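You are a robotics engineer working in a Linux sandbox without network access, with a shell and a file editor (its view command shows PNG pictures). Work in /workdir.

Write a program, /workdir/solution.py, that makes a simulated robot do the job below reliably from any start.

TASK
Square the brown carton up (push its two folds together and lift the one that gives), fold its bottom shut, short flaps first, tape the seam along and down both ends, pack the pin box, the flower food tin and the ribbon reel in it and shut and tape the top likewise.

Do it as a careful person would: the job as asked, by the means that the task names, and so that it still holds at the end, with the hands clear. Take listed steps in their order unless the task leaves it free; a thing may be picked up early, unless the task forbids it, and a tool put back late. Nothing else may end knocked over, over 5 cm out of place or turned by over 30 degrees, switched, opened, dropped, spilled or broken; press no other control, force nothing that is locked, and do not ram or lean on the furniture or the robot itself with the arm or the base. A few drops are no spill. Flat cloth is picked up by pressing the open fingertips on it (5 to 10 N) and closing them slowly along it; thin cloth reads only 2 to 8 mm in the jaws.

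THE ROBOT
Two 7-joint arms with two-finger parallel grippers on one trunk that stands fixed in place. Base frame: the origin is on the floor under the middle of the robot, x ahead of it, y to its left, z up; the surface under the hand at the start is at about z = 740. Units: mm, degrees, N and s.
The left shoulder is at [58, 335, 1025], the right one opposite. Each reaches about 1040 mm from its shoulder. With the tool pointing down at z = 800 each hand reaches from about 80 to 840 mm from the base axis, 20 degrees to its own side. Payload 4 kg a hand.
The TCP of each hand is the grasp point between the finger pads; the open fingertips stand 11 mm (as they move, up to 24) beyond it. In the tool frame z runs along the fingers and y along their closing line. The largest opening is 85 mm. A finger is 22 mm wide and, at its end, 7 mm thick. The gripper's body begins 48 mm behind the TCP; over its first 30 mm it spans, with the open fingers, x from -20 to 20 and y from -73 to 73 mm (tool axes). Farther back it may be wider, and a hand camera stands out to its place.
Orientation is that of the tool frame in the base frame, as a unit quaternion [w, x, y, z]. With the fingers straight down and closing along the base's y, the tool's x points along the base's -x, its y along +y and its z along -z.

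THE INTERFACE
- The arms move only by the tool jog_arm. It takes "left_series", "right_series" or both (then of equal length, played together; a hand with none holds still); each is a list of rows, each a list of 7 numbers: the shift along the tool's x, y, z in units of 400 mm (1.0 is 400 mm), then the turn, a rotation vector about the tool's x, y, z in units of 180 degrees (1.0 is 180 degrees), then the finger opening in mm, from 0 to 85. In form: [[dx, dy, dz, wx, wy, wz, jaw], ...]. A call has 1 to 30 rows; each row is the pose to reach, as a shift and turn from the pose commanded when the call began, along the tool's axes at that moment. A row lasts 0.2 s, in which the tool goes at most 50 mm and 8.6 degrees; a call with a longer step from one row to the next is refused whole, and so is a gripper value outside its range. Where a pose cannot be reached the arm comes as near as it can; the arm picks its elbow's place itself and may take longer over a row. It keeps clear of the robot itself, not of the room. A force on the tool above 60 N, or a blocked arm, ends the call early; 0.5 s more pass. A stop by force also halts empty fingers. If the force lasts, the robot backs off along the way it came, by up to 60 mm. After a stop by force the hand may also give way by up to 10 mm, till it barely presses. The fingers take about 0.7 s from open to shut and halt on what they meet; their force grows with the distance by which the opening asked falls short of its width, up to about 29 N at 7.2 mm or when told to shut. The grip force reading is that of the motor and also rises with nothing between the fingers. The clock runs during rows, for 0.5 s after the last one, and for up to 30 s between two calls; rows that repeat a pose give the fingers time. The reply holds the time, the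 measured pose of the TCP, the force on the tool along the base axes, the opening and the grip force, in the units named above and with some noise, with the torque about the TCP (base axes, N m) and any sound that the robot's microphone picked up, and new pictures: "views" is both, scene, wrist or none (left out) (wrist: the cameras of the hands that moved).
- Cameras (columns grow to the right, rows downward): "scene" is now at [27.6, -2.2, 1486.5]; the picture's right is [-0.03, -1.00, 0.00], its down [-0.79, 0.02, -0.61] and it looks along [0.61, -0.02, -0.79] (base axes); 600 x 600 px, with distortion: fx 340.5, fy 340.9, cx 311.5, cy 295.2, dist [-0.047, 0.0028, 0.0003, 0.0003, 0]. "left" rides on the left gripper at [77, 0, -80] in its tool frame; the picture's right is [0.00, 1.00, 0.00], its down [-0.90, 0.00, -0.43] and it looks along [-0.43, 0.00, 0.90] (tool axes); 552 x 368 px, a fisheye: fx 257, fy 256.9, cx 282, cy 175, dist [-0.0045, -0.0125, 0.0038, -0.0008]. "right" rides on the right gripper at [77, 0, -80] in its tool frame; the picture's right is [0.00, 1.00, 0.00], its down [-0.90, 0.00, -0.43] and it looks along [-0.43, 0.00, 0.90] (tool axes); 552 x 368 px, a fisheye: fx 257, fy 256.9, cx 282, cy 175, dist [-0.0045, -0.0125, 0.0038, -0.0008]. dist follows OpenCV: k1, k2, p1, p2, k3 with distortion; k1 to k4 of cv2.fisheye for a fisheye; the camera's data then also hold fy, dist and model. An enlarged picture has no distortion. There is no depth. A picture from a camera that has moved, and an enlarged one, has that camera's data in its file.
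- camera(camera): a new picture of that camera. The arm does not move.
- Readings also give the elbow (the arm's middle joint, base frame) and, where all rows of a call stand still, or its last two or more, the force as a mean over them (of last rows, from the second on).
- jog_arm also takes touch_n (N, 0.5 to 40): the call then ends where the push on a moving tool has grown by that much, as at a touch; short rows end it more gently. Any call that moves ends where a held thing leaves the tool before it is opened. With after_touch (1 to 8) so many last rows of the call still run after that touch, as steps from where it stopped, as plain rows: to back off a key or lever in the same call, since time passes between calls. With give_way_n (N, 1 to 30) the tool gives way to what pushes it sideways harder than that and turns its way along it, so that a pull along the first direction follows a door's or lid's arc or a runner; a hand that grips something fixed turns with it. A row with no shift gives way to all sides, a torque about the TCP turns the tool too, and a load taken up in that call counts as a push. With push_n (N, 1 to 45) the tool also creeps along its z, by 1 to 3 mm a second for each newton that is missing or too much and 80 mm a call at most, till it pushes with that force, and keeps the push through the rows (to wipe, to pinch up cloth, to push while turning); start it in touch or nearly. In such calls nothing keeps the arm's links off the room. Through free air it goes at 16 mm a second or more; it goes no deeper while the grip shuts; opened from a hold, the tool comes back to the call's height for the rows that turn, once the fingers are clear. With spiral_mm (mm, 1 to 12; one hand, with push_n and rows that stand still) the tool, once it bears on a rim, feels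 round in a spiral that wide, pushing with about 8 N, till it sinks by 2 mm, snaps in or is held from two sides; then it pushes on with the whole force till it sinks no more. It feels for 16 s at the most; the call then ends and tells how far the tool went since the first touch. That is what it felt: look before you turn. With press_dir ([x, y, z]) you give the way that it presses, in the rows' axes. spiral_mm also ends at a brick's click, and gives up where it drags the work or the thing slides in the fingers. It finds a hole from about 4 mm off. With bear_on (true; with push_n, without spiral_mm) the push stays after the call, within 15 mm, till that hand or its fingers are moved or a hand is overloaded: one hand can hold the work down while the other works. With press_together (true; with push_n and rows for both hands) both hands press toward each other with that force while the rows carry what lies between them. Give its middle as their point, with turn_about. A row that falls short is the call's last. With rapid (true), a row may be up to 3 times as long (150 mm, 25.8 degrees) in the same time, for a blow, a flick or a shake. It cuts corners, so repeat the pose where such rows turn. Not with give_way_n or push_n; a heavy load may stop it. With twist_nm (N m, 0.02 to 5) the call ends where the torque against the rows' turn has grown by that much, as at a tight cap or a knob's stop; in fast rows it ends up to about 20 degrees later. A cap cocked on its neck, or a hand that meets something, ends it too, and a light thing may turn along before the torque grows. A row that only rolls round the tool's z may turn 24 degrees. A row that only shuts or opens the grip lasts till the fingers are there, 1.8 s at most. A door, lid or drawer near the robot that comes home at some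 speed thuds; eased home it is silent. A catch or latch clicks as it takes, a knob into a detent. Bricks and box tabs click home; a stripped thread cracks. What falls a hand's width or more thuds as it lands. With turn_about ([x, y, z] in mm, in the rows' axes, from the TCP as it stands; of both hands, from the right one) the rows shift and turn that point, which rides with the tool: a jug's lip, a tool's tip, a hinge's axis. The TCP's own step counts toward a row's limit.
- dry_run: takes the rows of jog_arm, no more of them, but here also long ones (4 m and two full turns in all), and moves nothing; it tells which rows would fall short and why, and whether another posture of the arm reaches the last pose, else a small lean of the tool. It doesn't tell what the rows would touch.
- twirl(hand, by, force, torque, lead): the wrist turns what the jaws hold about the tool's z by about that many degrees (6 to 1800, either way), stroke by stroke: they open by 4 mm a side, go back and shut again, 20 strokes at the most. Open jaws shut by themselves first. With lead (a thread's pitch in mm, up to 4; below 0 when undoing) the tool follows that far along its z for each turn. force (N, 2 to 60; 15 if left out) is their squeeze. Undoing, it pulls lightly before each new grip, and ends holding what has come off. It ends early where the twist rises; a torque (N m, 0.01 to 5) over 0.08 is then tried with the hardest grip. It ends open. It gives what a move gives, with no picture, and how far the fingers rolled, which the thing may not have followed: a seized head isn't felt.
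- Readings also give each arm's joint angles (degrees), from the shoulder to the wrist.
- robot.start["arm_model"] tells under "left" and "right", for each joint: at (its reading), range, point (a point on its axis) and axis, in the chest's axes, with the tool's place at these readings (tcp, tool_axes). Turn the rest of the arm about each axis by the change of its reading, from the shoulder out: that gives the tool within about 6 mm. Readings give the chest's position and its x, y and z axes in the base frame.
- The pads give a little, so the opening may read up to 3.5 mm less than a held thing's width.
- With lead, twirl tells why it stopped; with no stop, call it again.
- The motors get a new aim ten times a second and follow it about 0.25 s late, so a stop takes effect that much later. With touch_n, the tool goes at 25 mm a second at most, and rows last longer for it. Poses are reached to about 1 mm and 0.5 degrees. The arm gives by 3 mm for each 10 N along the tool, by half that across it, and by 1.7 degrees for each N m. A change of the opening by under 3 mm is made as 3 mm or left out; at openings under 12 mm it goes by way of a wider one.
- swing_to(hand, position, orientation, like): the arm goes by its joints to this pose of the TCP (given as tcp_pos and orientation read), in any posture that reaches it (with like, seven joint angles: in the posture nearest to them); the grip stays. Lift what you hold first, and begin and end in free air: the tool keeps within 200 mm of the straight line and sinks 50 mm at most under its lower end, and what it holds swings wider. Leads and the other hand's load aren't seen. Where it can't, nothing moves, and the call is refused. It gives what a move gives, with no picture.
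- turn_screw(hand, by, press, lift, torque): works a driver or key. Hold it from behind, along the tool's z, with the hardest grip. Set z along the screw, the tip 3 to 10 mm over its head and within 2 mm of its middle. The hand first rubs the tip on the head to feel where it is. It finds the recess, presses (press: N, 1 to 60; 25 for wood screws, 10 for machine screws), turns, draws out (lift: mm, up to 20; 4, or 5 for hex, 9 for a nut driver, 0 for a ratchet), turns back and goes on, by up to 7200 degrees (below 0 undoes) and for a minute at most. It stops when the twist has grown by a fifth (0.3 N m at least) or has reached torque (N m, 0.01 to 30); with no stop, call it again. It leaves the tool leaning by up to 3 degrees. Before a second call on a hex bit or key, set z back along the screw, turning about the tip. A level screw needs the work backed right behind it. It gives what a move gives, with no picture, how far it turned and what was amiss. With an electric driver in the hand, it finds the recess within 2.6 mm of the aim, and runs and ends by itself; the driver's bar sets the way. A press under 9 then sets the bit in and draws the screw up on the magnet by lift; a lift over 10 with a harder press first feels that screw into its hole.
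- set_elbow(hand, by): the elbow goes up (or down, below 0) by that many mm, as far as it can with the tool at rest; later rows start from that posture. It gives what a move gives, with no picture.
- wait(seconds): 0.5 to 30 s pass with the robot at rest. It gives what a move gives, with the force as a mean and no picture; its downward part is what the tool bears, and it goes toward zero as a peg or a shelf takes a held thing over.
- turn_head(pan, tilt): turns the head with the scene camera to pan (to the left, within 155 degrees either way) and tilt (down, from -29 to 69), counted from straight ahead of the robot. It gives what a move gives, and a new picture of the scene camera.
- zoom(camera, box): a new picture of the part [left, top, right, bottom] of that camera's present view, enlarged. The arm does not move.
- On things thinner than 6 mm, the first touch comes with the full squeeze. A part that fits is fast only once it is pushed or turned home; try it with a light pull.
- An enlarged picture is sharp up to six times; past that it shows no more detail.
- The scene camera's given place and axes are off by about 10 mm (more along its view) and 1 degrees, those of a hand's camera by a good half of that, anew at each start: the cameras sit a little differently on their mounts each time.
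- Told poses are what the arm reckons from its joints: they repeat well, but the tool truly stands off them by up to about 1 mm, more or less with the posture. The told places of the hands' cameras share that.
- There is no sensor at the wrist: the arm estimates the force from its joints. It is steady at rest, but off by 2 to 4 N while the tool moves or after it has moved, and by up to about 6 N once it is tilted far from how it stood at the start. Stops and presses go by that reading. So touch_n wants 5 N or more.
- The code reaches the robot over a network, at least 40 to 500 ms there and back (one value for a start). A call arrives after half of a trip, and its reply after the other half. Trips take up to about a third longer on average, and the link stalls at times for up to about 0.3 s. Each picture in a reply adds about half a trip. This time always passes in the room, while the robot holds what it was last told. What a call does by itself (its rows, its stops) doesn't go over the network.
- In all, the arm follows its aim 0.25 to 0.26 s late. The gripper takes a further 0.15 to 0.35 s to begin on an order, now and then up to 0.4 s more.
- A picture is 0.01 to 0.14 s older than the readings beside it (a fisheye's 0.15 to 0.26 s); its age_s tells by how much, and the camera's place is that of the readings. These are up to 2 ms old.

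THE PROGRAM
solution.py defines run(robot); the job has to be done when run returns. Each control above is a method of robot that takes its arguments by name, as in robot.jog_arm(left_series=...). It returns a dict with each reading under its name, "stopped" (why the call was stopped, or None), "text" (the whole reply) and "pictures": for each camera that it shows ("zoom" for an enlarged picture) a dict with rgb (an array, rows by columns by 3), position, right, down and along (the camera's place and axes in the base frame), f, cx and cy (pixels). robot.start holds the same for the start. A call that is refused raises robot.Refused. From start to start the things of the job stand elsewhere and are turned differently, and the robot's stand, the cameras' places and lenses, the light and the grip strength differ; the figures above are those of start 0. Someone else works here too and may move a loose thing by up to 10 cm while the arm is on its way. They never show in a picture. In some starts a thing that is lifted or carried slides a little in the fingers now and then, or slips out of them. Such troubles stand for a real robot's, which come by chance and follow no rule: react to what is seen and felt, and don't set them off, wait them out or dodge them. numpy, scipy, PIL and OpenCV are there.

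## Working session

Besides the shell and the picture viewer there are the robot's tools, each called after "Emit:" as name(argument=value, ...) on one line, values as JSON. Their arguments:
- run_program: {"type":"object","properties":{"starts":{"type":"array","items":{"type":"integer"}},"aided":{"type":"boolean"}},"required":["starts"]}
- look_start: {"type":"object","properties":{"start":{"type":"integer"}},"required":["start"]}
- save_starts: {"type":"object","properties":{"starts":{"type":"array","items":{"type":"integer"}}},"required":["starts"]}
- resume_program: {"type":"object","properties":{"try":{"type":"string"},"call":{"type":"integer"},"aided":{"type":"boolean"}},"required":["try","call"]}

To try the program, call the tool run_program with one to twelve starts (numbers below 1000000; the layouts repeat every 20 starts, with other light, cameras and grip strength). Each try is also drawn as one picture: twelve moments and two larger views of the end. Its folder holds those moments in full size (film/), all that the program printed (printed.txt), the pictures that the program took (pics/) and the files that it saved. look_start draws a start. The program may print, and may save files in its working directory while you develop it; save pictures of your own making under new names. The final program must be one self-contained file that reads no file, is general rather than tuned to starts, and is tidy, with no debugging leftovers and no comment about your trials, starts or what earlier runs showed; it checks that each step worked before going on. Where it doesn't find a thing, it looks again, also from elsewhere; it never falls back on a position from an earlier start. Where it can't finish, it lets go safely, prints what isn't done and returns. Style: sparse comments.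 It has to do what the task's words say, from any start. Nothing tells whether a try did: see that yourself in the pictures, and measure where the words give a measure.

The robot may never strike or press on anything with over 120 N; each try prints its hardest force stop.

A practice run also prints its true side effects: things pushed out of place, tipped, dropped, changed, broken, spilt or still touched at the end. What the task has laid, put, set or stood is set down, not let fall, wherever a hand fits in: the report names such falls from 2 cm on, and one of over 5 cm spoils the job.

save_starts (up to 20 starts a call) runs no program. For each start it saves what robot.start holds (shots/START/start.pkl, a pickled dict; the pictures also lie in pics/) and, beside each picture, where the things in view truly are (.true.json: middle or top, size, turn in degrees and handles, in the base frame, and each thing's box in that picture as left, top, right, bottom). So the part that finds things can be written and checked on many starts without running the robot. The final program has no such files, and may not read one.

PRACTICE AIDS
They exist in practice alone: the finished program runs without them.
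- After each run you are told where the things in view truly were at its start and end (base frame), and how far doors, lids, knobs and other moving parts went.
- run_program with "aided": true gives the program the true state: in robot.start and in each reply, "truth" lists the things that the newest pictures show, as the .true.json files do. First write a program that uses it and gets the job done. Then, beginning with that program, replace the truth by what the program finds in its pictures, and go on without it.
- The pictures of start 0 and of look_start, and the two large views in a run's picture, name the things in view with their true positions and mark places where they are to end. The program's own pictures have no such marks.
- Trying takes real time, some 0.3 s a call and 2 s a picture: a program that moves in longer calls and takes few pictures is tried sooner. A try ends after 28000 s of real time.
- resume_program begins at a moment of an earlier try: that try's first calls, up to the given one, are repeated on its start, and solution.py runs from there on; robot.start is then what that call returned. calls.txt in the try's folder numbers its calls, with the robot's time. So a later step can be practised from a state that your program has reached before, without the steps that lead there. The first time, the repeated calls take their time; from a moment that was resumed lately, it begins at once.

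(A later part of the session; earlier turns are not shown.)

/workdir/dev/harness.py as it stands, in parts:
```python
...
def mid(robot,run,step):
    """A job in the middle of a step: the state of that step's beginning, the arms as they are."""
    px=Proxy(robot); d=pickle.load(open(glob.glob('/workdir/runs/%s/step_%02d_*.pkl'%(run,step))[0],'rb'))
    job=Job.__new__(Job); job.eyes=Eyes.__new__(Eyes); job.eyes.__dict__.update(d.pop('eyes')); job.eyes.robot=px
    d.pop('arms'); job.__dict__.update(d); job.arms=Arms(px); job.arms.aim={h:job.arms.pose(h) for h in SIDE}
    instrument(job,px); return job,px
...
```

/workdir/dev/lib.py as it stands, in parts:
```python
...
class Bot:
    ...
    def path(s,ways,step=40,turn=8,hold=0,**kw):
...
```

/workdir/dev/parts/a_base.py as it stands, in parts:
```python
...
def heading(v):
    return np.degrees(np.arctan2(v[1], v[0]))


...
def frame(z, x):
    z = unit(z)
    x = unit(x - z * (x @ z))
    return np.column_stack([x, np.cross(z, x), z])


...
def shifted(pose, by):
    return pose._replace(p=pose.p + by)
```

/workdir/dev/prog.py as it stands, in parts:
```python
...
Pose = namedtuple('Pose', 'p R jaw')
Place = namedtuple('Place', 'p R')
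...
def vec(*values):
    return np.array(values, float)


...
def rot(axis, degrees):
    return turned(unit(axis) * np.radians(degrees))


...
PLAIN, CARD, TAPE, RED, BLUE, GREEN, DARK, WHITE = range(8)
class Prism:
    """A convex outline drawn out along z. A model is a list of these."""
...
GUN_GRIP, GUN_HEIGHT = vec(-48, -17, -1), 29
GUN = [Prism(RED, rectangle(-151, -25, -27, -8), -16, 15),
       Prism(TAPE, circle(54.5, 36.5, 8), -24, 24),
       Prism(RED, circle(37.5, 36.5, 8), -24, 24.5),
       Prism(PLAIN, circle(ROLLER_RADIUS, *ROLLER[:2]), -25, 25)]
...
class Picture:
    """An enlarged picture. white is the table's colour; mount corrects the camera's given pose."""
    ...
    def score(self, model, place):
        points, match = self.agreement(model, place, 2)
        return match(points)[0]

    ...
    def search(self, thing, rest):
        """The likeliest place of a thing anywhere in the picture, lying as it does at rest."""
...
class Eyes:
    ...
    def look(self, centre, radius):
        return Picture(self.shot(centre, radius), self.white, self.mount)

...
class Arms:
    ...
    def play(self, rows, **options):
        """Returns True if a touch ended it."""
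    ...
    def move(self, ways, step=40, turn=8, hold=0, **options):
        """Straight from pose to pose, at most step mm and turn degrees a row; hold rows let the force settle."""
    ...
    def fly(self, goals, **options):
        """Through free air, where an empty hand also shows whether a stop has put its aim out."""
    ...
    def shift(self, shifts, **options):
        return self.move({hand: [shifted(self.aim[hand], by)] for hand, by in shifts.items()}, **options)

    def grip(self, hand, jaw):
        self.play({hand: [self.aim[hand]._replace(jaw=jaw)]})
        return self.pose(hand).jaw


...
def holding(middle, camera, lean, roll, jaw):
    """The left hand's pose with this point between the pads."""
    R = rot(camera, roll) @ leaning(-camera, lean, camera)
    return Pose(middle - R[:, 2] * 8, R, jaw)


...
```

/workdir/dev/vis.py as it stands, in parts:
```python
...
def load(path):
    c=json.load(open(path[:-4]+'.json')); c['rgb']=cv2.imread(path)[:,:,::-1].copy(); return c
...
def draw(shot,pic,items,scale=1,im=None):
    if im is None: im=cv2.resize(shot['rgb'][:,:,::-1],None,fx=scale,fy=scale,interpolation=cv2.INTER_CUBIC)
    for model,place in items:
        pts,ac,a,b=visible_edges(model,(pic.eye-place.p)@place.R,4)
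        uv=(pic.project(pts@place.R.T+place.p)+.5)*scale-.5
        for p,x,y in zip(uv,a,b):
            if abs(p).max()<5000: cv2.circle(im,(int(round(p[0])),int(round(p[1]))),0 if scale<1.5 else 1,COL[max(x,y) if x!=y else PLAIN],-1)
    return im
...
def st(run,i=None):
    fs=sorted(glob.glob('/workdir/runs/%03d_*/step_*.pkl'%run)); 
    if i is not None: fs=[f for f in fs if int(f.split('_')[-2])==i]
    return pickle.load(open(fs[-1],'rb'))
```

Emit:
resume_program(try="052_start38", call=103, aided=true)

```text
start 38: the program ran to its end; ended at 260 s after 17 calls; force stops 0; side effects: tape gun is still touched; picture: runs/053_start38/film.png
truly, at the start (base frame, mm): pin box middle [608.0, 184.0, 754.0], turned 132.0 degrees; brown carton inside top [597.0, -17.0, 813.0], turned -114.0 degrees; flower food tin middle [789.0, 249.0, 760.0], turned -75.0 degrees; ribbon reel middle [436.0, 92.0, 755.0], turned -175.0 degrees; brown carton back bottom flap middle [502.0, -127.0, 751.0], turned to 0.0 degrees (shut 90.0, open 0.0); brown carton back wall middle [580.0, -163.0, 751.0], turned to 178.0 degrees (shut 90.0, open 0.0); brown carton back top flap middle [659.0, -199.0, 751.0], turned to 0.0 degrees (shut 90.0, open 0.0); brown carton front bottom flap middle [559.0, 0.0, 742.0], turned to 0.0 degrees (shut 90.0, open 0.0); brown carton left bottom flap middle [575.0, 26.0, 748.0], turned to 0.0 degrees (shut 90.0, open 0.0); brown carton left wall middle [650.0, -8.0, 748.0], turned to 2.0 degrees (shut 90.0, open 0.0); brown carton front top flap middle [717.0, -71.0, 742.0], turned to 0.0 degrees (shut 90.0, open 0.0); brown carton left top flap middle [725.0, -42.0, 748.0], turned to 0.0 degrees (shut 90.0, open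 0.0); red tape gun middle [586.0, -401.0, 769.0], turned 1.0 degrees; carton leaflet middle [887.0, -76.0, 873.0], turned -96.0 degrees
truly, at the end (base frame, mm): brown carton middle [519.0, -207.0, 861.0], turned 8.0 degrees; pin box middle [608.0, 184.0, 754.0], turned 132.0 degrees; brown carton inside top [509.0, -136.0, 906.0], turned 8.0 degrees; flower food tin middle [789.0, 249.0, 760.0], turned -75.0 degrees; ribbon reel middle [436.0, 92.0, 755.0], turned -175.0 degrees; red tape gun middle [595.0, -373.0, 919.0], turned -1.0 degrees; brown carton front bottom flap middle [515.0, -182.0, 937.0], turned to 45.8 degrees (shut 90.0, open 0.0); brown carton back bottom flap middle [506.0, -89.0, 938.0], turned to 44.5 degrees (shut 90.0, open 0.0); brown carton front top flap middle [518.0, -207.0, 775.0], turned to 1.1 degrees (shut 90.0, open 0.0); brown carton back wall middle [502.0, -64.0, 861.0], turned to 91.3 degrees (shut 90.0, open 0.0); brown carton left bottom flap middle [445.0, -145.0, 910.0], turned to 87.5 degrees (shut 90.0, open 0.0); brown carton right bottom flap middle [576.0, -126.0, 903.0], turned to 98.9 degrees (shut 90.0, open 0.0); brown carton left wall middle [409.0, -149.0, 861.0], turned to 88.7 degrees (shut 90.0, open 0.0); brown carton right wall middle [611.0, -122.0, 861.0], turned to 88.7 degrees (shut 90.0, open 0.0); brown carton back top flap middle [502.0, -65.0, 775.0], turned to 0.1 degrees (shut 90.0, open 0.0); brown carton left top flap middle [409.0, -149.0, 779.0], turned to 0.0 degrees (shut 90.0, open 0.0)
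truly, parts that move: brown carton back bottom flap turns from 90 (shut) to 0 (open) degrees: 0 at the start, 0 to 88.4 on the way, 44.5 at the end; brown carton back wall turns from 90 (shut) to 0 (open) degrees: 178 at the start, 45 to 178 on the way, 91.3 at the end; brown carton back top flap turns from 90 (shut) to 0 (open) degrees: 0 at the start, -0.6 to 0.4 on the way, 0.1 at the end; brown carton front bottom flap turns from 90 (shut) to 0 (open) degrees: 0 at the start, 0 to 90.3 on the way, 45.8 at the end; brown carton left bottom flap turns from 90 (shut) to 0 (open) degrees: 0 at the start, 0 to 138.5 on the way, 87.5 at the end; brown carton left wall turns from 90 (shut) to 0 (open) degrees: 2 at the start, 2 to 135 on the way, 88.7 at the end; brown carton front top flap turns from 90 (shut) to 0 (open) degrees: 0 at the start, 0 to 1.2 on the way, 1.1 at the end; brown carton left top flap turns from 90 (shut) to 0 (open) degrees: 0 at the start, 0 to 0 on the way, 0 at the end
gripped 243.6 tcp [ 542.2 -389.4  768.8] {'centre': [589.0, -374.0, 769.0], 'yaw': -2.0, 'tilt': 0, 'handles': [[495.0, -388.0, 769.0]]} [ 1.4 -2.4  3.5] [28. -9. -9.] z01
lift 245.1 tcp [ 541.2 -389.2  781.8] {'centre': [589.0, -374.0, 780.0], 'yaw': -2.0, 'tilt': 3, 'handles': [[495.0, -388.0, 784.0]]} [ 0.9 -0.7 -3.7] [13. 46. -9.] z02
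lift 246.4 tcp [ 541.4 -388.6  797.7] {'centre': [590.0, -373.0, 794.0], 'yaw': -2.0, 'tilt': 6, 'handles': [[496.0, -388.0, 803.0]]} [ 1.  -0.9 -4.9] [ 19.  43. -11.] z03
lift 247.8 tcp [ 541.7 -389.3  817.3] {'centre': [592.0, -374.0, 807.0], 'yaw': -2.0, 'tilt': 15, 'handles': [[502.0, -389.0, 831.0]]} [ 1.1  0.  -4. ] [-10.  37. -10.] z04
lift 249.5 tcp [ 542.1 -388.6  842.5] {'centre': [594.0, -373.0, 825.0], 'yaw': -2.0, 'tilt': 24, 'handles': [[508.0, -388.0, 863.0]]} [ 1.8  0.2 -4.3] [-11.  36.  -7.] z05
lift 251.2 tcp [ 542.2 -388.8  867.3] {'centre': [594.0, -373.0, 844.0], 'yaw': -1.0, 'tilt': 32, 'handles': [[514.0, -389.0, 893.0]]} [ 1.2  0.3 -5.2] [-11.  41. -12.] z06
lift 253.0 tcp [ 542.2 -389.3  902.5] {'centre': [595.0, -374.0, 879.0], 'yaw': -1.0, 'tilt': 31, 'handles': [[514.0, -389.0, 928.0]]} [ 1.2  0.3 -5.1] [  3.  49. -17.] z07
lift 254.9 tcp [ 542.2 -388.5  942.6] {'centre': [595.0, -373.0, 919.0], 'yaw': -1.0, 'tilt': 31, 'handles': [[514.0, -388.0, 968.0]]} [ 1.5  0.1 -4.3] [-15.  59.  -9.] z08
wait 260.0 tcp [ 542.2 -388.5  942.1] {'centre': [595.0, -373.0, 919.0], 'yaw': -1.0, 'tilt': 31, 'handles': [[515.0, -388.0, 967.0]]} [ 1.6  0.1 -4.1] [-12.  57.  -8.] z09
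```

```bash
cd /workdir; cat > solution.py <<'EOF'
import sys; sys.path.insert(0,'/workdir/dev')
from harness import *
def gun(job,px,tag):
    job.eyes.look(vec(560,-380,760),300); g=px.truth.get('red tape gun')
    print(tag,'%.1f'%px.t,g and {k:g[k] for k in ('centre','yaw','tilt')},flush=True); return g
def run(robot):
    job,px=mid(robot,'052_start38',6); a=job.arms; a.aim['right']=a.aim['right']._replace(jaw=0); home=a.aim['right']
    import builtins
    for h,step,way in ((120,15,Y),(120,40,Y),(120,40,-X),(145,15,Y),(145,40,Y),(145,40,-X),(175,15,Y),(175,15,-X),(175,40,Y),(175,40,-X),(220,15,Y),(260,15,Y)):
        a.shift({'right':Z*h},step=30)
        s=shifted(home,Z*h-way*70); a.move({'right':[s]},step=20)
        n=int(50/step)+1
        rows=[shifted(s,way*step*k) for k in range(1,n)]+[shifted(s,way*min(130,step*k))._replace(jaw=45) for k in range(n,n+4)]
        try: a.play({'right':rows})
        except Failed as e: print(e)
        a.move({'right':[shifted(home,Z*260-Y*200)._replace(jaw=50)]})
        g=gun(job,px,'h%d step%d %s'%(h,step,way))
        if not g or g['tilt']>8: return
        R=rot(Z,g['yaw']); c=vec(*g['centre']); p=c+R@(GUN_GRIP-vec(-1,0,0))
        gp=Pose(p,frame(-Z,R[:,0]),50)
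        a.fly({'right':shifted(gp,Z*130)}); a.move({'right':[shifted(gp,Z*40)]}); a.move({'right':[gp]},step=10)
        w=a.grip('right',0)
        if not 18<w<27: print('w',w); return
        home=home._replace(jaw=0)
        a.shift({'right':Z*110},step=30); a.fly({'right':shifted(home,Z*110)})
        a.move({'right':[shifted(home,Z*3)]},step=15)
EOF
```

```text
(no output)
```

Emit:
resume_program(try="052_start38", call=103, aided=true)

```text
start 38: the program ran to its end; ended at 271 s after 18 calls; force stops 0; side effects: none; picture: runs/054_start38/film.png
truly, at the start (base frame, mm): pin box middle [608.0, 184.0, 754.0], turned 132.0 degrees; brown carton inside top [597.0, -17.0, 813.0], turned -114.0 degrees; flower food tin middle [789.0, 249.0, 760.0], turned -75.0 degrees; ribbon reel middle [436.0, 92.0, 755.0], turned -175.0 degrees; brown carton back bottom flap middle [502.0, -127.0, 751.0], turned to 0.0 degrees (shut 90.0, open 0.0); brown carton back wall middle [580.0, -163.0, 751.0], turned to 178.0 degrees (shut 90.0, open 0.0); brown carton back top flap middle [659.0, -199.0, 751.0], turned to 0.0 degrees (shut 90.0, open 0.0); brown carton front bottom flap middle [559.0, 0.0, 742.0], turned to 0.0 degrees (shut 90.0, open 0.0); brown carton left bottom flap middle [575.0, 26.0, 748.0], turned to 0.0 degrees (shut 90.0, open 0.0); brown carton left wall middle [650.0, -8.0, 748.0], turned to 2.0 degrees (shut 90.0, open 0.0); brown carton front top flap middle [717.0, -71.0, 742.0], turned to 0.0 degrees (shut 90.0, open 0.0); brown carton left top flap middle [725.0, -42.0, 748.0], turned to 0.0 degrees (shut 90.0, open 0.0); red tape gun middle [586.0, -401.0, 769.0], turned 1.0 degrees; carton leaflet middle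 [887.0, -76.0, 873.0], turned -96.0 degrees
truly, at the end (base frame, mm): brown carton middle [519.0, -207.0, 861.0], turned 8.0 degrees; pin box middle [608.0, 184.0, 754.0], turned 132.0 degrees; brown carton inside top [509.0, -136.0, 906.0], turned 8.0 degrees; flower food tin middle [789.0, 249.0, 760.0], turned -75.0 degrees; ribbon reel middle [436.0, 92.0, 755.0], turned -175.0 degrees; brown carton back bottom flap middle [506.0, -89.0, 938.0], turned to 44.5 degrees (shut 90.0, open 0.0); brown carton back wall middle [502.0, -64.0, 861.0], turned to 91.3 degrees (shut 90.0, open 0.0); orange napkin middle [474.0, -663.0, 760.0], its own corners [[501.0, -688.0, 745.0], [548.0, -729.0, 751.0], [410.0, -686.0, 753.0], [407.0, -595.0, 744.0]], 16% lying open; brown carton right bottom flap middle [576.0, -126.0, 903.0], turned to 98.9 degrees (shut 90.0, open 0.0); square dish middle [482.0, -660.0, 755.0], turned -90.0 degrees; brown carton left bottom flap middle [445.0, -145.0, 910.0], turned to 87.5 degrees (shut 90.0, open 0.0); brown carton back top flap middle [502.0, -65.0, 775.0], turned to 0.1 degrees (shut 90.0, open 0.0); brown carton right wall middle [611.0, -122.0, 861.0], turned to 88.7 degrees (shut 90.0, open 0.0); brown carton front bottom flap middle [515.0, -182.0, 937.0], turned to 45.8 degrees (shut 90.0, open 0.0); red rose middle [674.0, -615.0, 754.0], turned -63.0 degrees; brown carton left wall middle [409.0, -149.0, 861.0], turned to 88.7 degrees (shut 90.0, open 0.0)
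truly, parts that move: brown carton back bottom flap turns from 90 (shut) to 0 (open) degrees: 0 at the start, 0 to 44.5 on the way, 44.5 at the end; brown carton back wall turns from 90 (shut) to 0 (open) degrees: 178 at the start, 91.3 to 178 on the way, 91.3 at the end; brown carton back top flap turns from 90 (shut) to 0 (open) degrees: 0 at the start, 0 to 0.1 on the way, 0.1 at the end; brown carton front bottom flap turns from 90 (shut) to 0 (open) degrees: 0 at the start, 0 to 45.8 on the way, 45.8 at the end; brown carton left bottom flap turns from 90 (shut) to 0 (open) degrees: 0 at the start, 0 to 87.5 on the way, 87.5 at the end; brown carton left wall turns from 90 (shut) to 0 (open) degrees: 2 at the start, 2 to 88.7 on the way, 88.7 at the end; brown carton front top flap turns from 90 (shut) to 0 (open) degrees: 0 at the start, 0 to 1.1 on the way, 1.1 at the end; brown carton left top flap turns from 90 (shut) to 0 (open) degrees: 0 at the start, 0 to 0 on the way, 0 at the end
h120 step15 [0. 1. 0.] 251.2 {'centre': [549.0, -410.0, 769.0], 'yaw': 14.0, 'tilt': 0}
   resync right [ 0.   0.8 -1.9] [2.1 0.6] ['<module>', 'run', 'fly']
h120 step40 [0. 1. 0.] 271.1 None
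```

```bash
cd /workdir; python3 - <<'EOF'
s=open('solution.py').read()
s=s.replace("    job.eyes.look(vec(560,-380,760),300); g=px.truth.get('red tape gun')\n","""    job.eyes.look(vec(560,-380,760),300); g=px.truth.get('red tape gun')
    if not g:
        job.arms.fly({'right':holding(vec(600,-400,1050),X,-20,0,85)}); px.camera(camera='right'); g=px.truth.get('red tape gun')
""").replace("for h,step,way in ((120,15,Y),(120,40,Y),","for h,step,way in ((120,40,Y),").replace("Z*260-Y*200","Z*300-Y*200-X*100")
open('solution.py','w').write(s)
EOF
```

```text
(no output)
```

Emit:
resume_program(try="052_start38", call=103, aided=true)

```text
start 38: the program ran to its end; ended at 318 s after 48 calls; force stops 0; side effects: none; picture: runs/055_start38/film.png
truly, at the start (base frame, mm): pin box middle [608.0, 184.0, 754.0], turned 132.0 degrees; brown carton inside top [597.0, -17.0, 813.0], turned -114.0 degrees; flower food tin middle [789.0, 249.0, 760.0], turned -75.0 degrees; ribbon reel middle [436.0, 92.0, 755.0], turned -175.0 degrees; brown carton back bottom flap middle [502.0, -127.0, 751.0], turned to 0.0 degrees (shut 90.0, open 0.0); brown carton back wall middle [580.0, -163.0, 751.0], turned to 178.0 degrees (shut 90.0, open 0.0); brown carton back top flap middle [659.0, -199.0, 751.0], turned to 0.0 degrees (shut 90.0, open 0.0); brown carton front bottom flap middle [559.0, 0.0, 742.0], turned to 0.0 degrees (shut 90.0, open 0.0); brown carton left bottom flap middle [575.0, 26.0, 748.0], turned to 0.0 degrees (shut 90.0, open 0.0); brown carton left wall middle [650.0, -8.0, 748.0], turned to 2.0 degrees (shut 90.0, open 0.0); brown carton front top flap middle [717.0, -71.0, 742.0], turned to 0.0 degrees (shut 90.0, open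 0.0); brown carton left top flap middle [725.0, -42.0, 748.0], turned to 0.0 degrees (shut 90.0, open 0.0); red tape gun middle [586.0, -401.0, 769.0], turned 1.0 degrees; carton leaflet middle [887.0, -76.0, 873.0], turned -96.0 degrees
truly, at the end (base frame, mm): brown carton middle [519.0, -207.0, 861.0], turned 8.0 degrees; pin box middle [608.0, 184.0, 754.0], turned 132.0 degrees; brown carton inside top [509.0, -136.0, 906.0], turned 8.0 degrees; flower food tin middle [789.0, 249.0, 760.0], turned -75.0 degrees; ribbon reel middle [436.0, 92.0, 755.0], turned -175.0 degrees; brown carton back bottom flap middle [506.0, -89.0, 938.0], turned to 44.5 degrees (shut 90.0, open 0.0); brown carton back wall middle [502.0, -64.0, 861.0], turned to 91.3 degrees (shut 90.0, open 0.0); brown carton front bottom flap middle [515.0, -182.0, 937.0], turned to 45.8 degrees (shut 90.0, open 0.0); red tape gun middle [564.0, -414.0, 767.0], turned 47.0 degrees; brown carton right bottom flap middle [576.0, -126.0, 903.0], turned to 98.9 degrees (shut 90.0, open 0.0); brown carton left bottom flap middle [445.0, -145.0, 910.0], turned to 87.5 degrees (shut 90.0, open 0.0); brown carton back top flap middle [502.0, -65.0, 775.0], turned to 0.1 degrees (shut 90.0, open 0.0); brown carton right wall middle [611.0, -122.0, 861.0], turned to 88.7 degrees (shut 90.0, open 0.0); brown carton left wall middle [409.0, -149.0, 861.0], turned to 88.7 degrees (shut 90.0, open 0.0); brown carton front top flap middle [518.0, -207.0, 775.0], turned to 1.1 degrees (shut 90.0, open 0.0); brown carton right top flap middle [611.0, -122.0, 779.0], turned to -0.0 degrees (shut 90.0, open 0.0)
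truly, parts that move: brown carton back bottom flap turns from 90 (shut) to 0 (open) degrees: 0 at the start, 0 to 44.5 on the way, 44.5 at the end; brown carton back wall turns from 90 (shut) to 0 (open) degrees: 178 at the start, 91.3 to 178 on the way, 91.3 at the end; brown carton back top flap turns from 90 (shut) to 0 (open) degrees: 0 at the start, 0 to 0.1 on the way, 0.1 at the end; brown carton front bottom flap turns from 90 (shut) to 0 (open) degrees: 0 at the start, 0 to 45.8 on the way, 45.8 at the end; brown carton left bottom flap turns from 90 (shut) to 0 (open) degrees: 0 at the start, 0 to 87.5 on the way, 87.5 at the end; brown carton left wall turns from 90 (shut) to 0 (open) degrees: 2 at the start, 2 to 88.7 on the way, 88.7 at the end; brown carton front top flap turns from 90 (shut) to 0 (open) degrees: 0 at the start, 0 to 1.1 on the way, 1.1 at the end; brown carton left top flap turns from 90 (shut) to 0 (open) degrees: 0 at the start, 0 to 0 on the way, 0 at the end
   resync right [ 1.3  0.5 -1.8] [2.3 0.5] ['run', 'gun', 'fly']
h120 step40 [0. 1. 0.] 255.9 {'centre': [551.0, -383.0, 769.0], 'yaw': 1.0, 'tilt': 0}
h120 step40 [-1. -0. -0.] 273.6 {'centre': [560.0, -460.0, 769.0], 'yaw': 38.0, 'tilt': 0}
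h145 step15 [0. 1. 0.] 296.2 {'centre': [590.0, -444.0, 769.0], 'yaw': 30.0, 'tilt': 0}
h145 step40 [0. 1. 0.] 317.6 {'centre': [564.0, -414.0, 767.0], 'yaw': 47.0, 'tilt': 176}
```

```bash
cd /workdir/runs; for r in 048_start2 048_start3 048_start8 045_start4 045_start7 045_start9; do echo $r; grep -E "tape gun \[|gun in hand" $r/log.txt | cut -c1-150; done
```

```text
048_start2
  [18] z06 1.50 tape gun [ 536.4 -479.8  769. ] yaw 8.1 ERR [0.4 0.2 0. ] 0.1 
  [218] z21 1.55 tape gun [ 539.9 -448.5  769. ] yaw 4.0 ERR [0.9 0.5 0. ] -0.0 
  [222] z22 1.55 tape gun [ 539.9 -448.5  769. ] yaw 4.1 ERR [0.9 0.5 0. ] 0.1 
  [249] z24 0.90 gun in hand [ 41.  -17.  -10.4] -15.140670808417028 true [ 42.  -17.3 -11.4] tau -15.2
  [656] z47 1.53 tape gun [ 550.1 -446.7  769. ] yaw 5.8 ERR [1.1 0.3 0. ] -0.2 
  [684] z49 0.92 gun in hand [ 43.  -17.  -10.3] -14.765422063885081 true [ 43.2 -17.1 -10.8] tau -14.8
048_start3
  [17] z06 1.12 tape gun [ 676.  -521.3  769. ] yaw -0.9 ERR [0.  0.7 0. ] 0.1 
  [217] z24 1.10 tape gun [ 676.3 -521.3  769. ] yaw -0.9 ERR [0.3 0.7 0. ] 0.1 
  [243] z26 0.91 gun in hand [ 47.5 -17.  -14.4] -9.791379297075903 true [ 49.1 -17.5 -14.1] tau -9.8
  [622] z49 1.09 tape gun [ 687.4 -521.8  769. ] yaw 0.9 ERR [0.4 1.2 0. ] -0.1 
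  [648] z51 0.96 gun in hand [ 44.9 -17.  -12.1] -10.950042314110151 true [ 46.8 -17.6 -12.5] tau -11.3
048_start8
  [19] z06 1.28 tape gun [ 567.4 -491.3  769. ] yaw 24.6 ERR [ 1.4 -0.3  0. ] 0.6 
  [223] z21 1.22 tape gun [ 567.4 -491.3  769. ] yaw 24.6 ERR [ 1.4 -0.3  0. ] 0.6 
  [252] z23 0.93 gun in hand [ 44.5 -17.  -13. ] -13.119969595620361 true [ 46.4 -17.6 -14.1] tau -13.1
  [672] z46 1.22 tape gun [ 573.5 -488.9  769. ] yaw 24.7 ERR [ 1.5 -0.9  0. ] -0.3 
  [702] z48 0.97 gun in hand [ 41.7 -17.  -12.1] -13.309102603986833 true [ 43.2 -17.  -13.6] tau -13.3
045_start4
  [19] z06 1.11 tape gun [ 565.2 -409.3  769. ] yaw 15.5 ERR [ 0.2 -0.3  0. ] 0.5 
045_start7
  [20] z06 1.25 tape gun [ 553.9 -464.3  769. ] yaw 14.3 ERR [-0.1 -0.3  0. ] 0.3 
045_start9
  [17] z06 1.25 tape gun [ 498.4 -428.6  769. ] yaw 12.0 ERR [-0.6  1.4  0. ] 0.0 
```

```bash
cd /workdir; python3 - <<'EOF'
import json,glob,numpy as np
for d in sorted(glob.glob('shots/*'),key=lambda s:int(s.split('/')[1]))[:20]:
    f=glob.glob(d+'/**/*scene*.true.json',recursive=True)
    if not f: print(d); continue
    t=json.load(open(f[0])); t=t['things'] if isinstance(t,dict) else t
    o=[]
    for x in t:
        n=x['name']
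        if any(k in n for k in ('gun','rose','dish','leaflet')) and 'centre' in x: o.append('%s %s %s %s'%(n.split()[-1],np.int_(x['centre'][:2]),int(x['yaw']),np.int_(x.get('size',[0])) if d.endswith('/0') else ''))
    print(d,' | '.join(o))
EOF
```

```text
shots/0 gun [ 548 -420] 3 [307 125  58] | leaflet [883 -95] -89 [420 193 265]
shots/1 gun [ 583 -467] 24  | leaflet [ 890 -253] -96 
shots/2 gun [ 536 -480] 8  | leaflet [ 836 -218] -86 
shots/3 gun [ 676 -522] -1  | leaflet [ 883 -216] -93 
shots/4 gun [ 565 -409] 15  | leaflet [ 906 -133] -101 
shots/5 
shots/6 
shots/7 gun [ 554 -464] 14  | leaflet [ 787 -129] -89 
shots/8 gun [ 566 -491] 24 
shots/9 gun [ 499 -430] 12 
shots/10 
shots/11 gun [ 602 -517] 29 
shots/12 gun [ 574 -470] 4 
shots/13 gun [ 536 -392] -5  | leaflet [811 -71] -83 
shots/14 gun [ 572 -439] 20  | leaflet [874 -41] -92 
shots/15 gun [ 620 -481] 2  | leaflet [833 -41] -96 
shots/16 gun [ 515 -395] 16  | leaflet [780 -33] -92 
shots/17 gun [ 659 -468] 3 
shots/18 gun [ 586 -401] 1  | leaflet [887 -76] -96 
shots/19 gun [ 576 -496] 10 
```

```bash
cd /workdir; ls runs/055_start38/*.pkl; cat > /tmp/u.py <<'EOF'
import sys; sys.path.insert(0,'/workdir/dev')
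from vis import *
s=st(52,6); 
s=pickle.load(open(glob.glob('/workdir/runs/052_start38/step_06*')[0],'rb'))
fs=sorted(glob.glob('/workdir/runs/055_start38/z*.pkl'))
PLATE=Prism(PLAIN,[(137,-57),(143.5,-49),(126,-26),(77,12),(-37,23),(-42,-33),(101,-46)],-29,-27)
ims=[]
for f in fs[-2:]:
    d=pickle.load(open(f,'rb')); d['shot']['rgb']=cv2.imdecode(d['shot']['rgb'],1)
    pic=Picture(d['shot'],s['eyes']['white'],s['eyes']['mount']); g=d['truth'].get('red tape gun'); print(g and (g['centre'],g['yaw'],g['tilt']))
    gun=s['gun']
    for model in (GUN,GUN+[PLATE]):
        gun.model=model
        for rest in (Place(vec(0,0,769),np.eye(3)),Place(vec(0,0,767),rot(Y,-4)@rot(X,180))):
            t=time.time(); p=pic.search(gun,rest); print(len(model),rest.R[2,2],p.p,heading(p.R[:,0]),pic.score(model,p),time.time()-t)
            if len(model)==5: ims.append(draw(d['shot'],pic,[(model,p)]))
cv2.imwrite('m.png',np.vstack([np.hstack(ims[:2]),np.hstack(ims[2:])]))
EOF
python3 /tmp/u.py
```

```text
runs/055_start38/z01.pkl
runs/055_start38/z02.pkl
runs/055_start38/z03.pkl
runs/055_start38/z04.pkl
None
4 1.0 [ 590.3 -443.5  769. ] 30.119762405897557 1.0336429552808322 6.395416975021362
4 -0.9975640502598243 [ 588.2 -441.   767. ] 50.760924804114765 0.5985864421085811 4.153111934661865
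5 1.0 [ 590.3 -443.4  769. ] 30.086647745046616 0.9879659979216378 5.21049165725708
5 -0.9975640502598243 [ 443.4 -530.7  767. ] -153.38858200520482 0.43149922099859805 4.573984622955322
None
4 1.0 [ 434.6 -535.3  769. ] -136.49346750687496 0.4553466911390489 6.365436553955078
4 -0.9975640502598243 [ 564.4 -414.6  767. ] 46.540746677515784 0.845343100199544 4.1637866497039795
5 1.0 [ 434.5 -534.9  769. ] -136.7217249823888 0.43172639950283964 5.155555725097656
5 -0.9975640502598243 [ 564.4 -414.6  767. ] 46.74738803641749 0.8596780686943517 4.661322832107544
```

View /workdir/m.png

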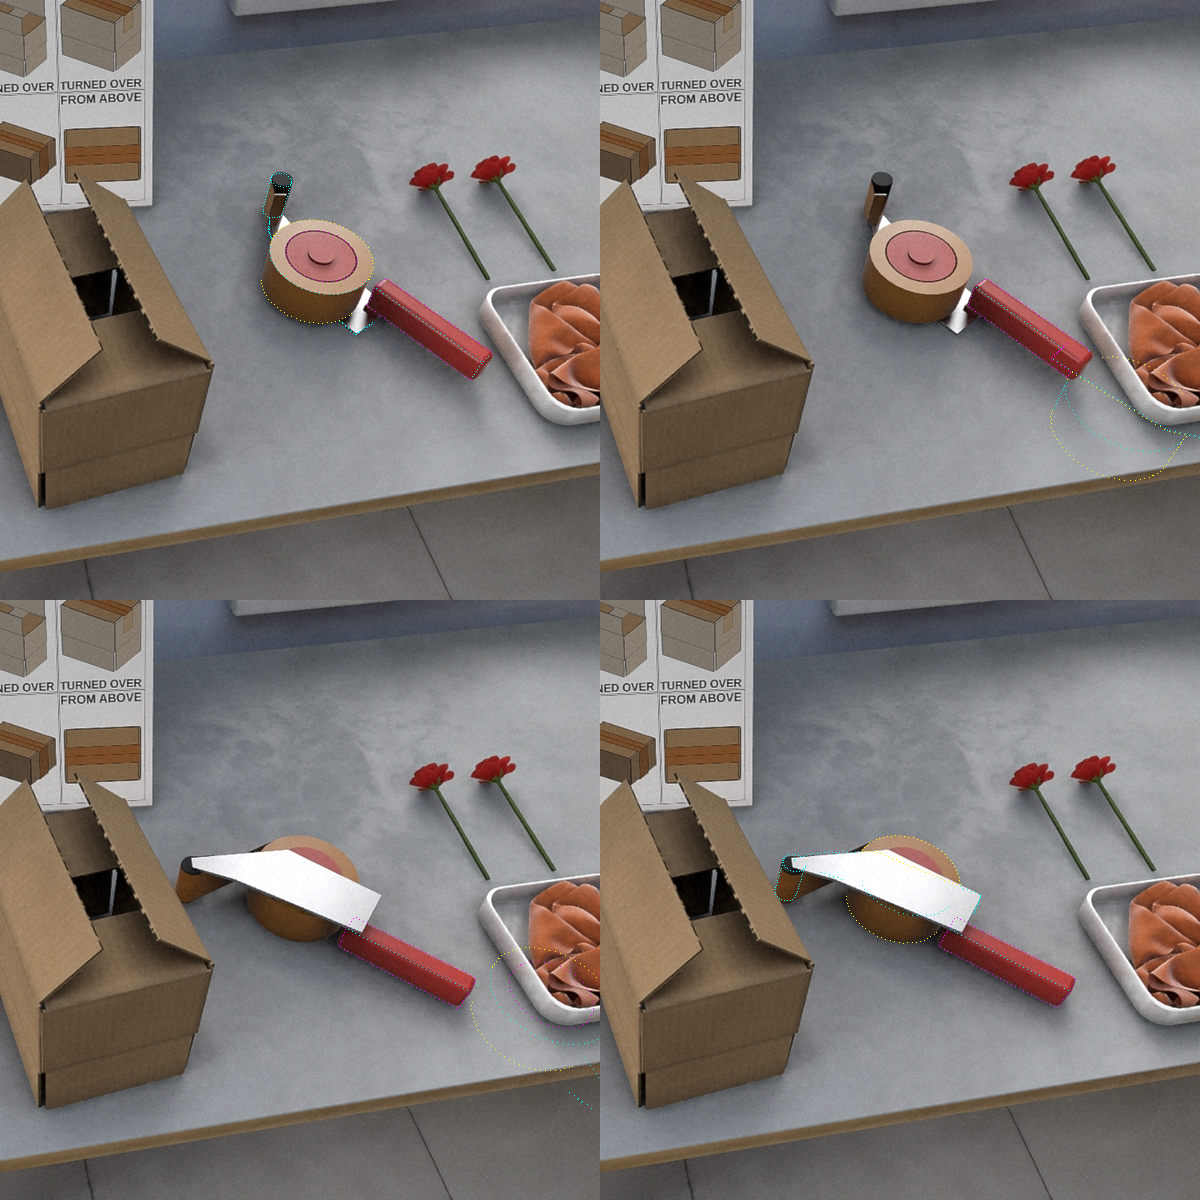

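```bash
cd /workdir; cat > dev/joints.py <<'EOF'
import re,glob,sys,collections,numpy as np,pickle
m=pickle.load(open('/workdir/shots/0/start.pkl','rb'))['arm_model']
rng=[j['range'] for j in (m['left']['joints'] if 'joints' in m['left'] else m['left'])]
print(rng)
low=collections.defaultdict(list)
for pat in sys.argv[1:]:
  for f in glob.glob('/workdir/runs/%s*/moves.txt'%pat):
    for l in open(f):
        who=re.sub(r':\d+','',l.split()[1])
        for h,q in re.findall(r'\| ([lr])\d+ \[.*?q\[(.*?)\]',l):
            low[who,h].append(np.array(q.split(),float))
for k,v in low.items():
    v=np.array(v); o=[]
    if v[:,5].min()<25: o.append('q6min %d'%v[:,5].min())
    if v[:,3].min()<30: o.append('q4min %d'%v[:,3].min())
    if v[:,1].min()<8: o.append('q2min %d'%v[:,1].min())
    for j in range(7):
        if v[:,j].min()<rng[j][0]+8: o.append('q%d lo %d'%(j+1,v[:,j].min()))
        if v[:,j].max()>rng[j][1]-8: o.append('q%d hi %d'%(j+1,v[:,j].max()))
    if o: print(k,len(v),o)
EOF
python3 dev/joints.py 045 048 052_start38
```

```text
Traceback (most recent call last):
  File "/workdir/dev/joints.py", line 3, in <module>
    rng=[j['range'] for j in (m['left']['joints'] if 'joints' in m['left'] else m['left'])]
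         ~^^^^^^^^^
TypeError: string indices must be integers, not 'str'
```

```bash
cd /workdir; python3 - <<'EOF'
import pickle
m=pickle.load(open('/workdir/shots/0/start.pkl','rb'))['arm_model']['left']
print({k:(v if k!='point' else '') for k,v in m.items()} if isinstance(m,dict) else m)
EOF
```

```text
{'at': [-26.2, 33.6, -61.8, 79.28, 29.39, 84.02, 145.6], 'range': [[-175.0, 175.0], [-126.0, 126.0], [-175.0, 175.0], [2.0, 145.0], [-175.0, 175.0], [-117.0, 117.0], [-175.0, 175.0]], 'point': '', 'axis': [[0.0, 0.0, -1.0], [-0.4416, 0.8972, 0.0], [0.4966, 0.2444, 0.8329], [0.45, 0.7481, -0.4878], [0.8217, -0.5608, -0.102], [0.5638, 0.8259, 0.0005], [0.002, -0.0008, -1.0]], 'slides': [False, False, False, False, False, False, False], 'tcp': [516.7, 257.0, 15.1], 'tool_axes': [[-1.0, -0.0014, -0.002], [-0.0014, 1.0, -0.0008], [0.002, -0.0008, -1.0]]}
```

```bash
cd /workdir; sed -i "s/^rng=.*/rng=m['left']['range']/; /^print(rng)/d" dev/joints.py; python3 dev/joints.py 045 048 052_start38
```

```text
('calibrate>fly', 'l') 36 ['q6min 11', 'q7 hi 170']
('calibrate>fly', 'r') 36 ['q7 hi 173']
('approach>fly', 'l') 86 ['q6min -54', 'q4 hi 142']
('set_aside>pick', 'l') 6 ['q6min 23']
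('pick>grip', 'l') 23 ['q6min 23']
('set_aside>set_down', 'l') 12 ['q6min 21']
('set_down>grip', 'l') 3 ['q6min 21']
('arrange>drag', 'l') 40 ['q6min 24']
('arrange>drag', 'r') 40 ['q6min 24']
('approach>fly', 'r') 94 ['q6min -8']
('square>open_up', 'l') 16 ['q6min 15']
('square>bend_over', 'l') 20 ['q6min 22']
('turn_up>roll', 'l') 184 ['q6min -62', 'q4 hi 142']
('turn_up>roll', 'r') 184 ['q6min -32', 'q4 hi 139']
('let_go>grip', 'l') 17 ['q4min 11', 'q6 hi 118']
('attempt>let_go', 'l') 32 ['q4min 11', 'q6 hi 118']
('attempt>fold_long', 'l') 52 ['q6min 15']
('right_gun>fly', 'l') 10 ['q6min 7']
('tape>right_gun', 'l') 30 ['q6min -21']
('lay_tape>run_roller', 'r') 110 ['q4 hi 138']
('attempt>tape', 'r') 9 ['q6 hi 115']
('pack>fly', 'l') 15 ['q4min 26', 'q6 hi 112']
('attempt>pack', 'l') 60 ['q4min 25', 'q6 hi 112']
('tape', 'r') 1 ['q6 hi 113']
```

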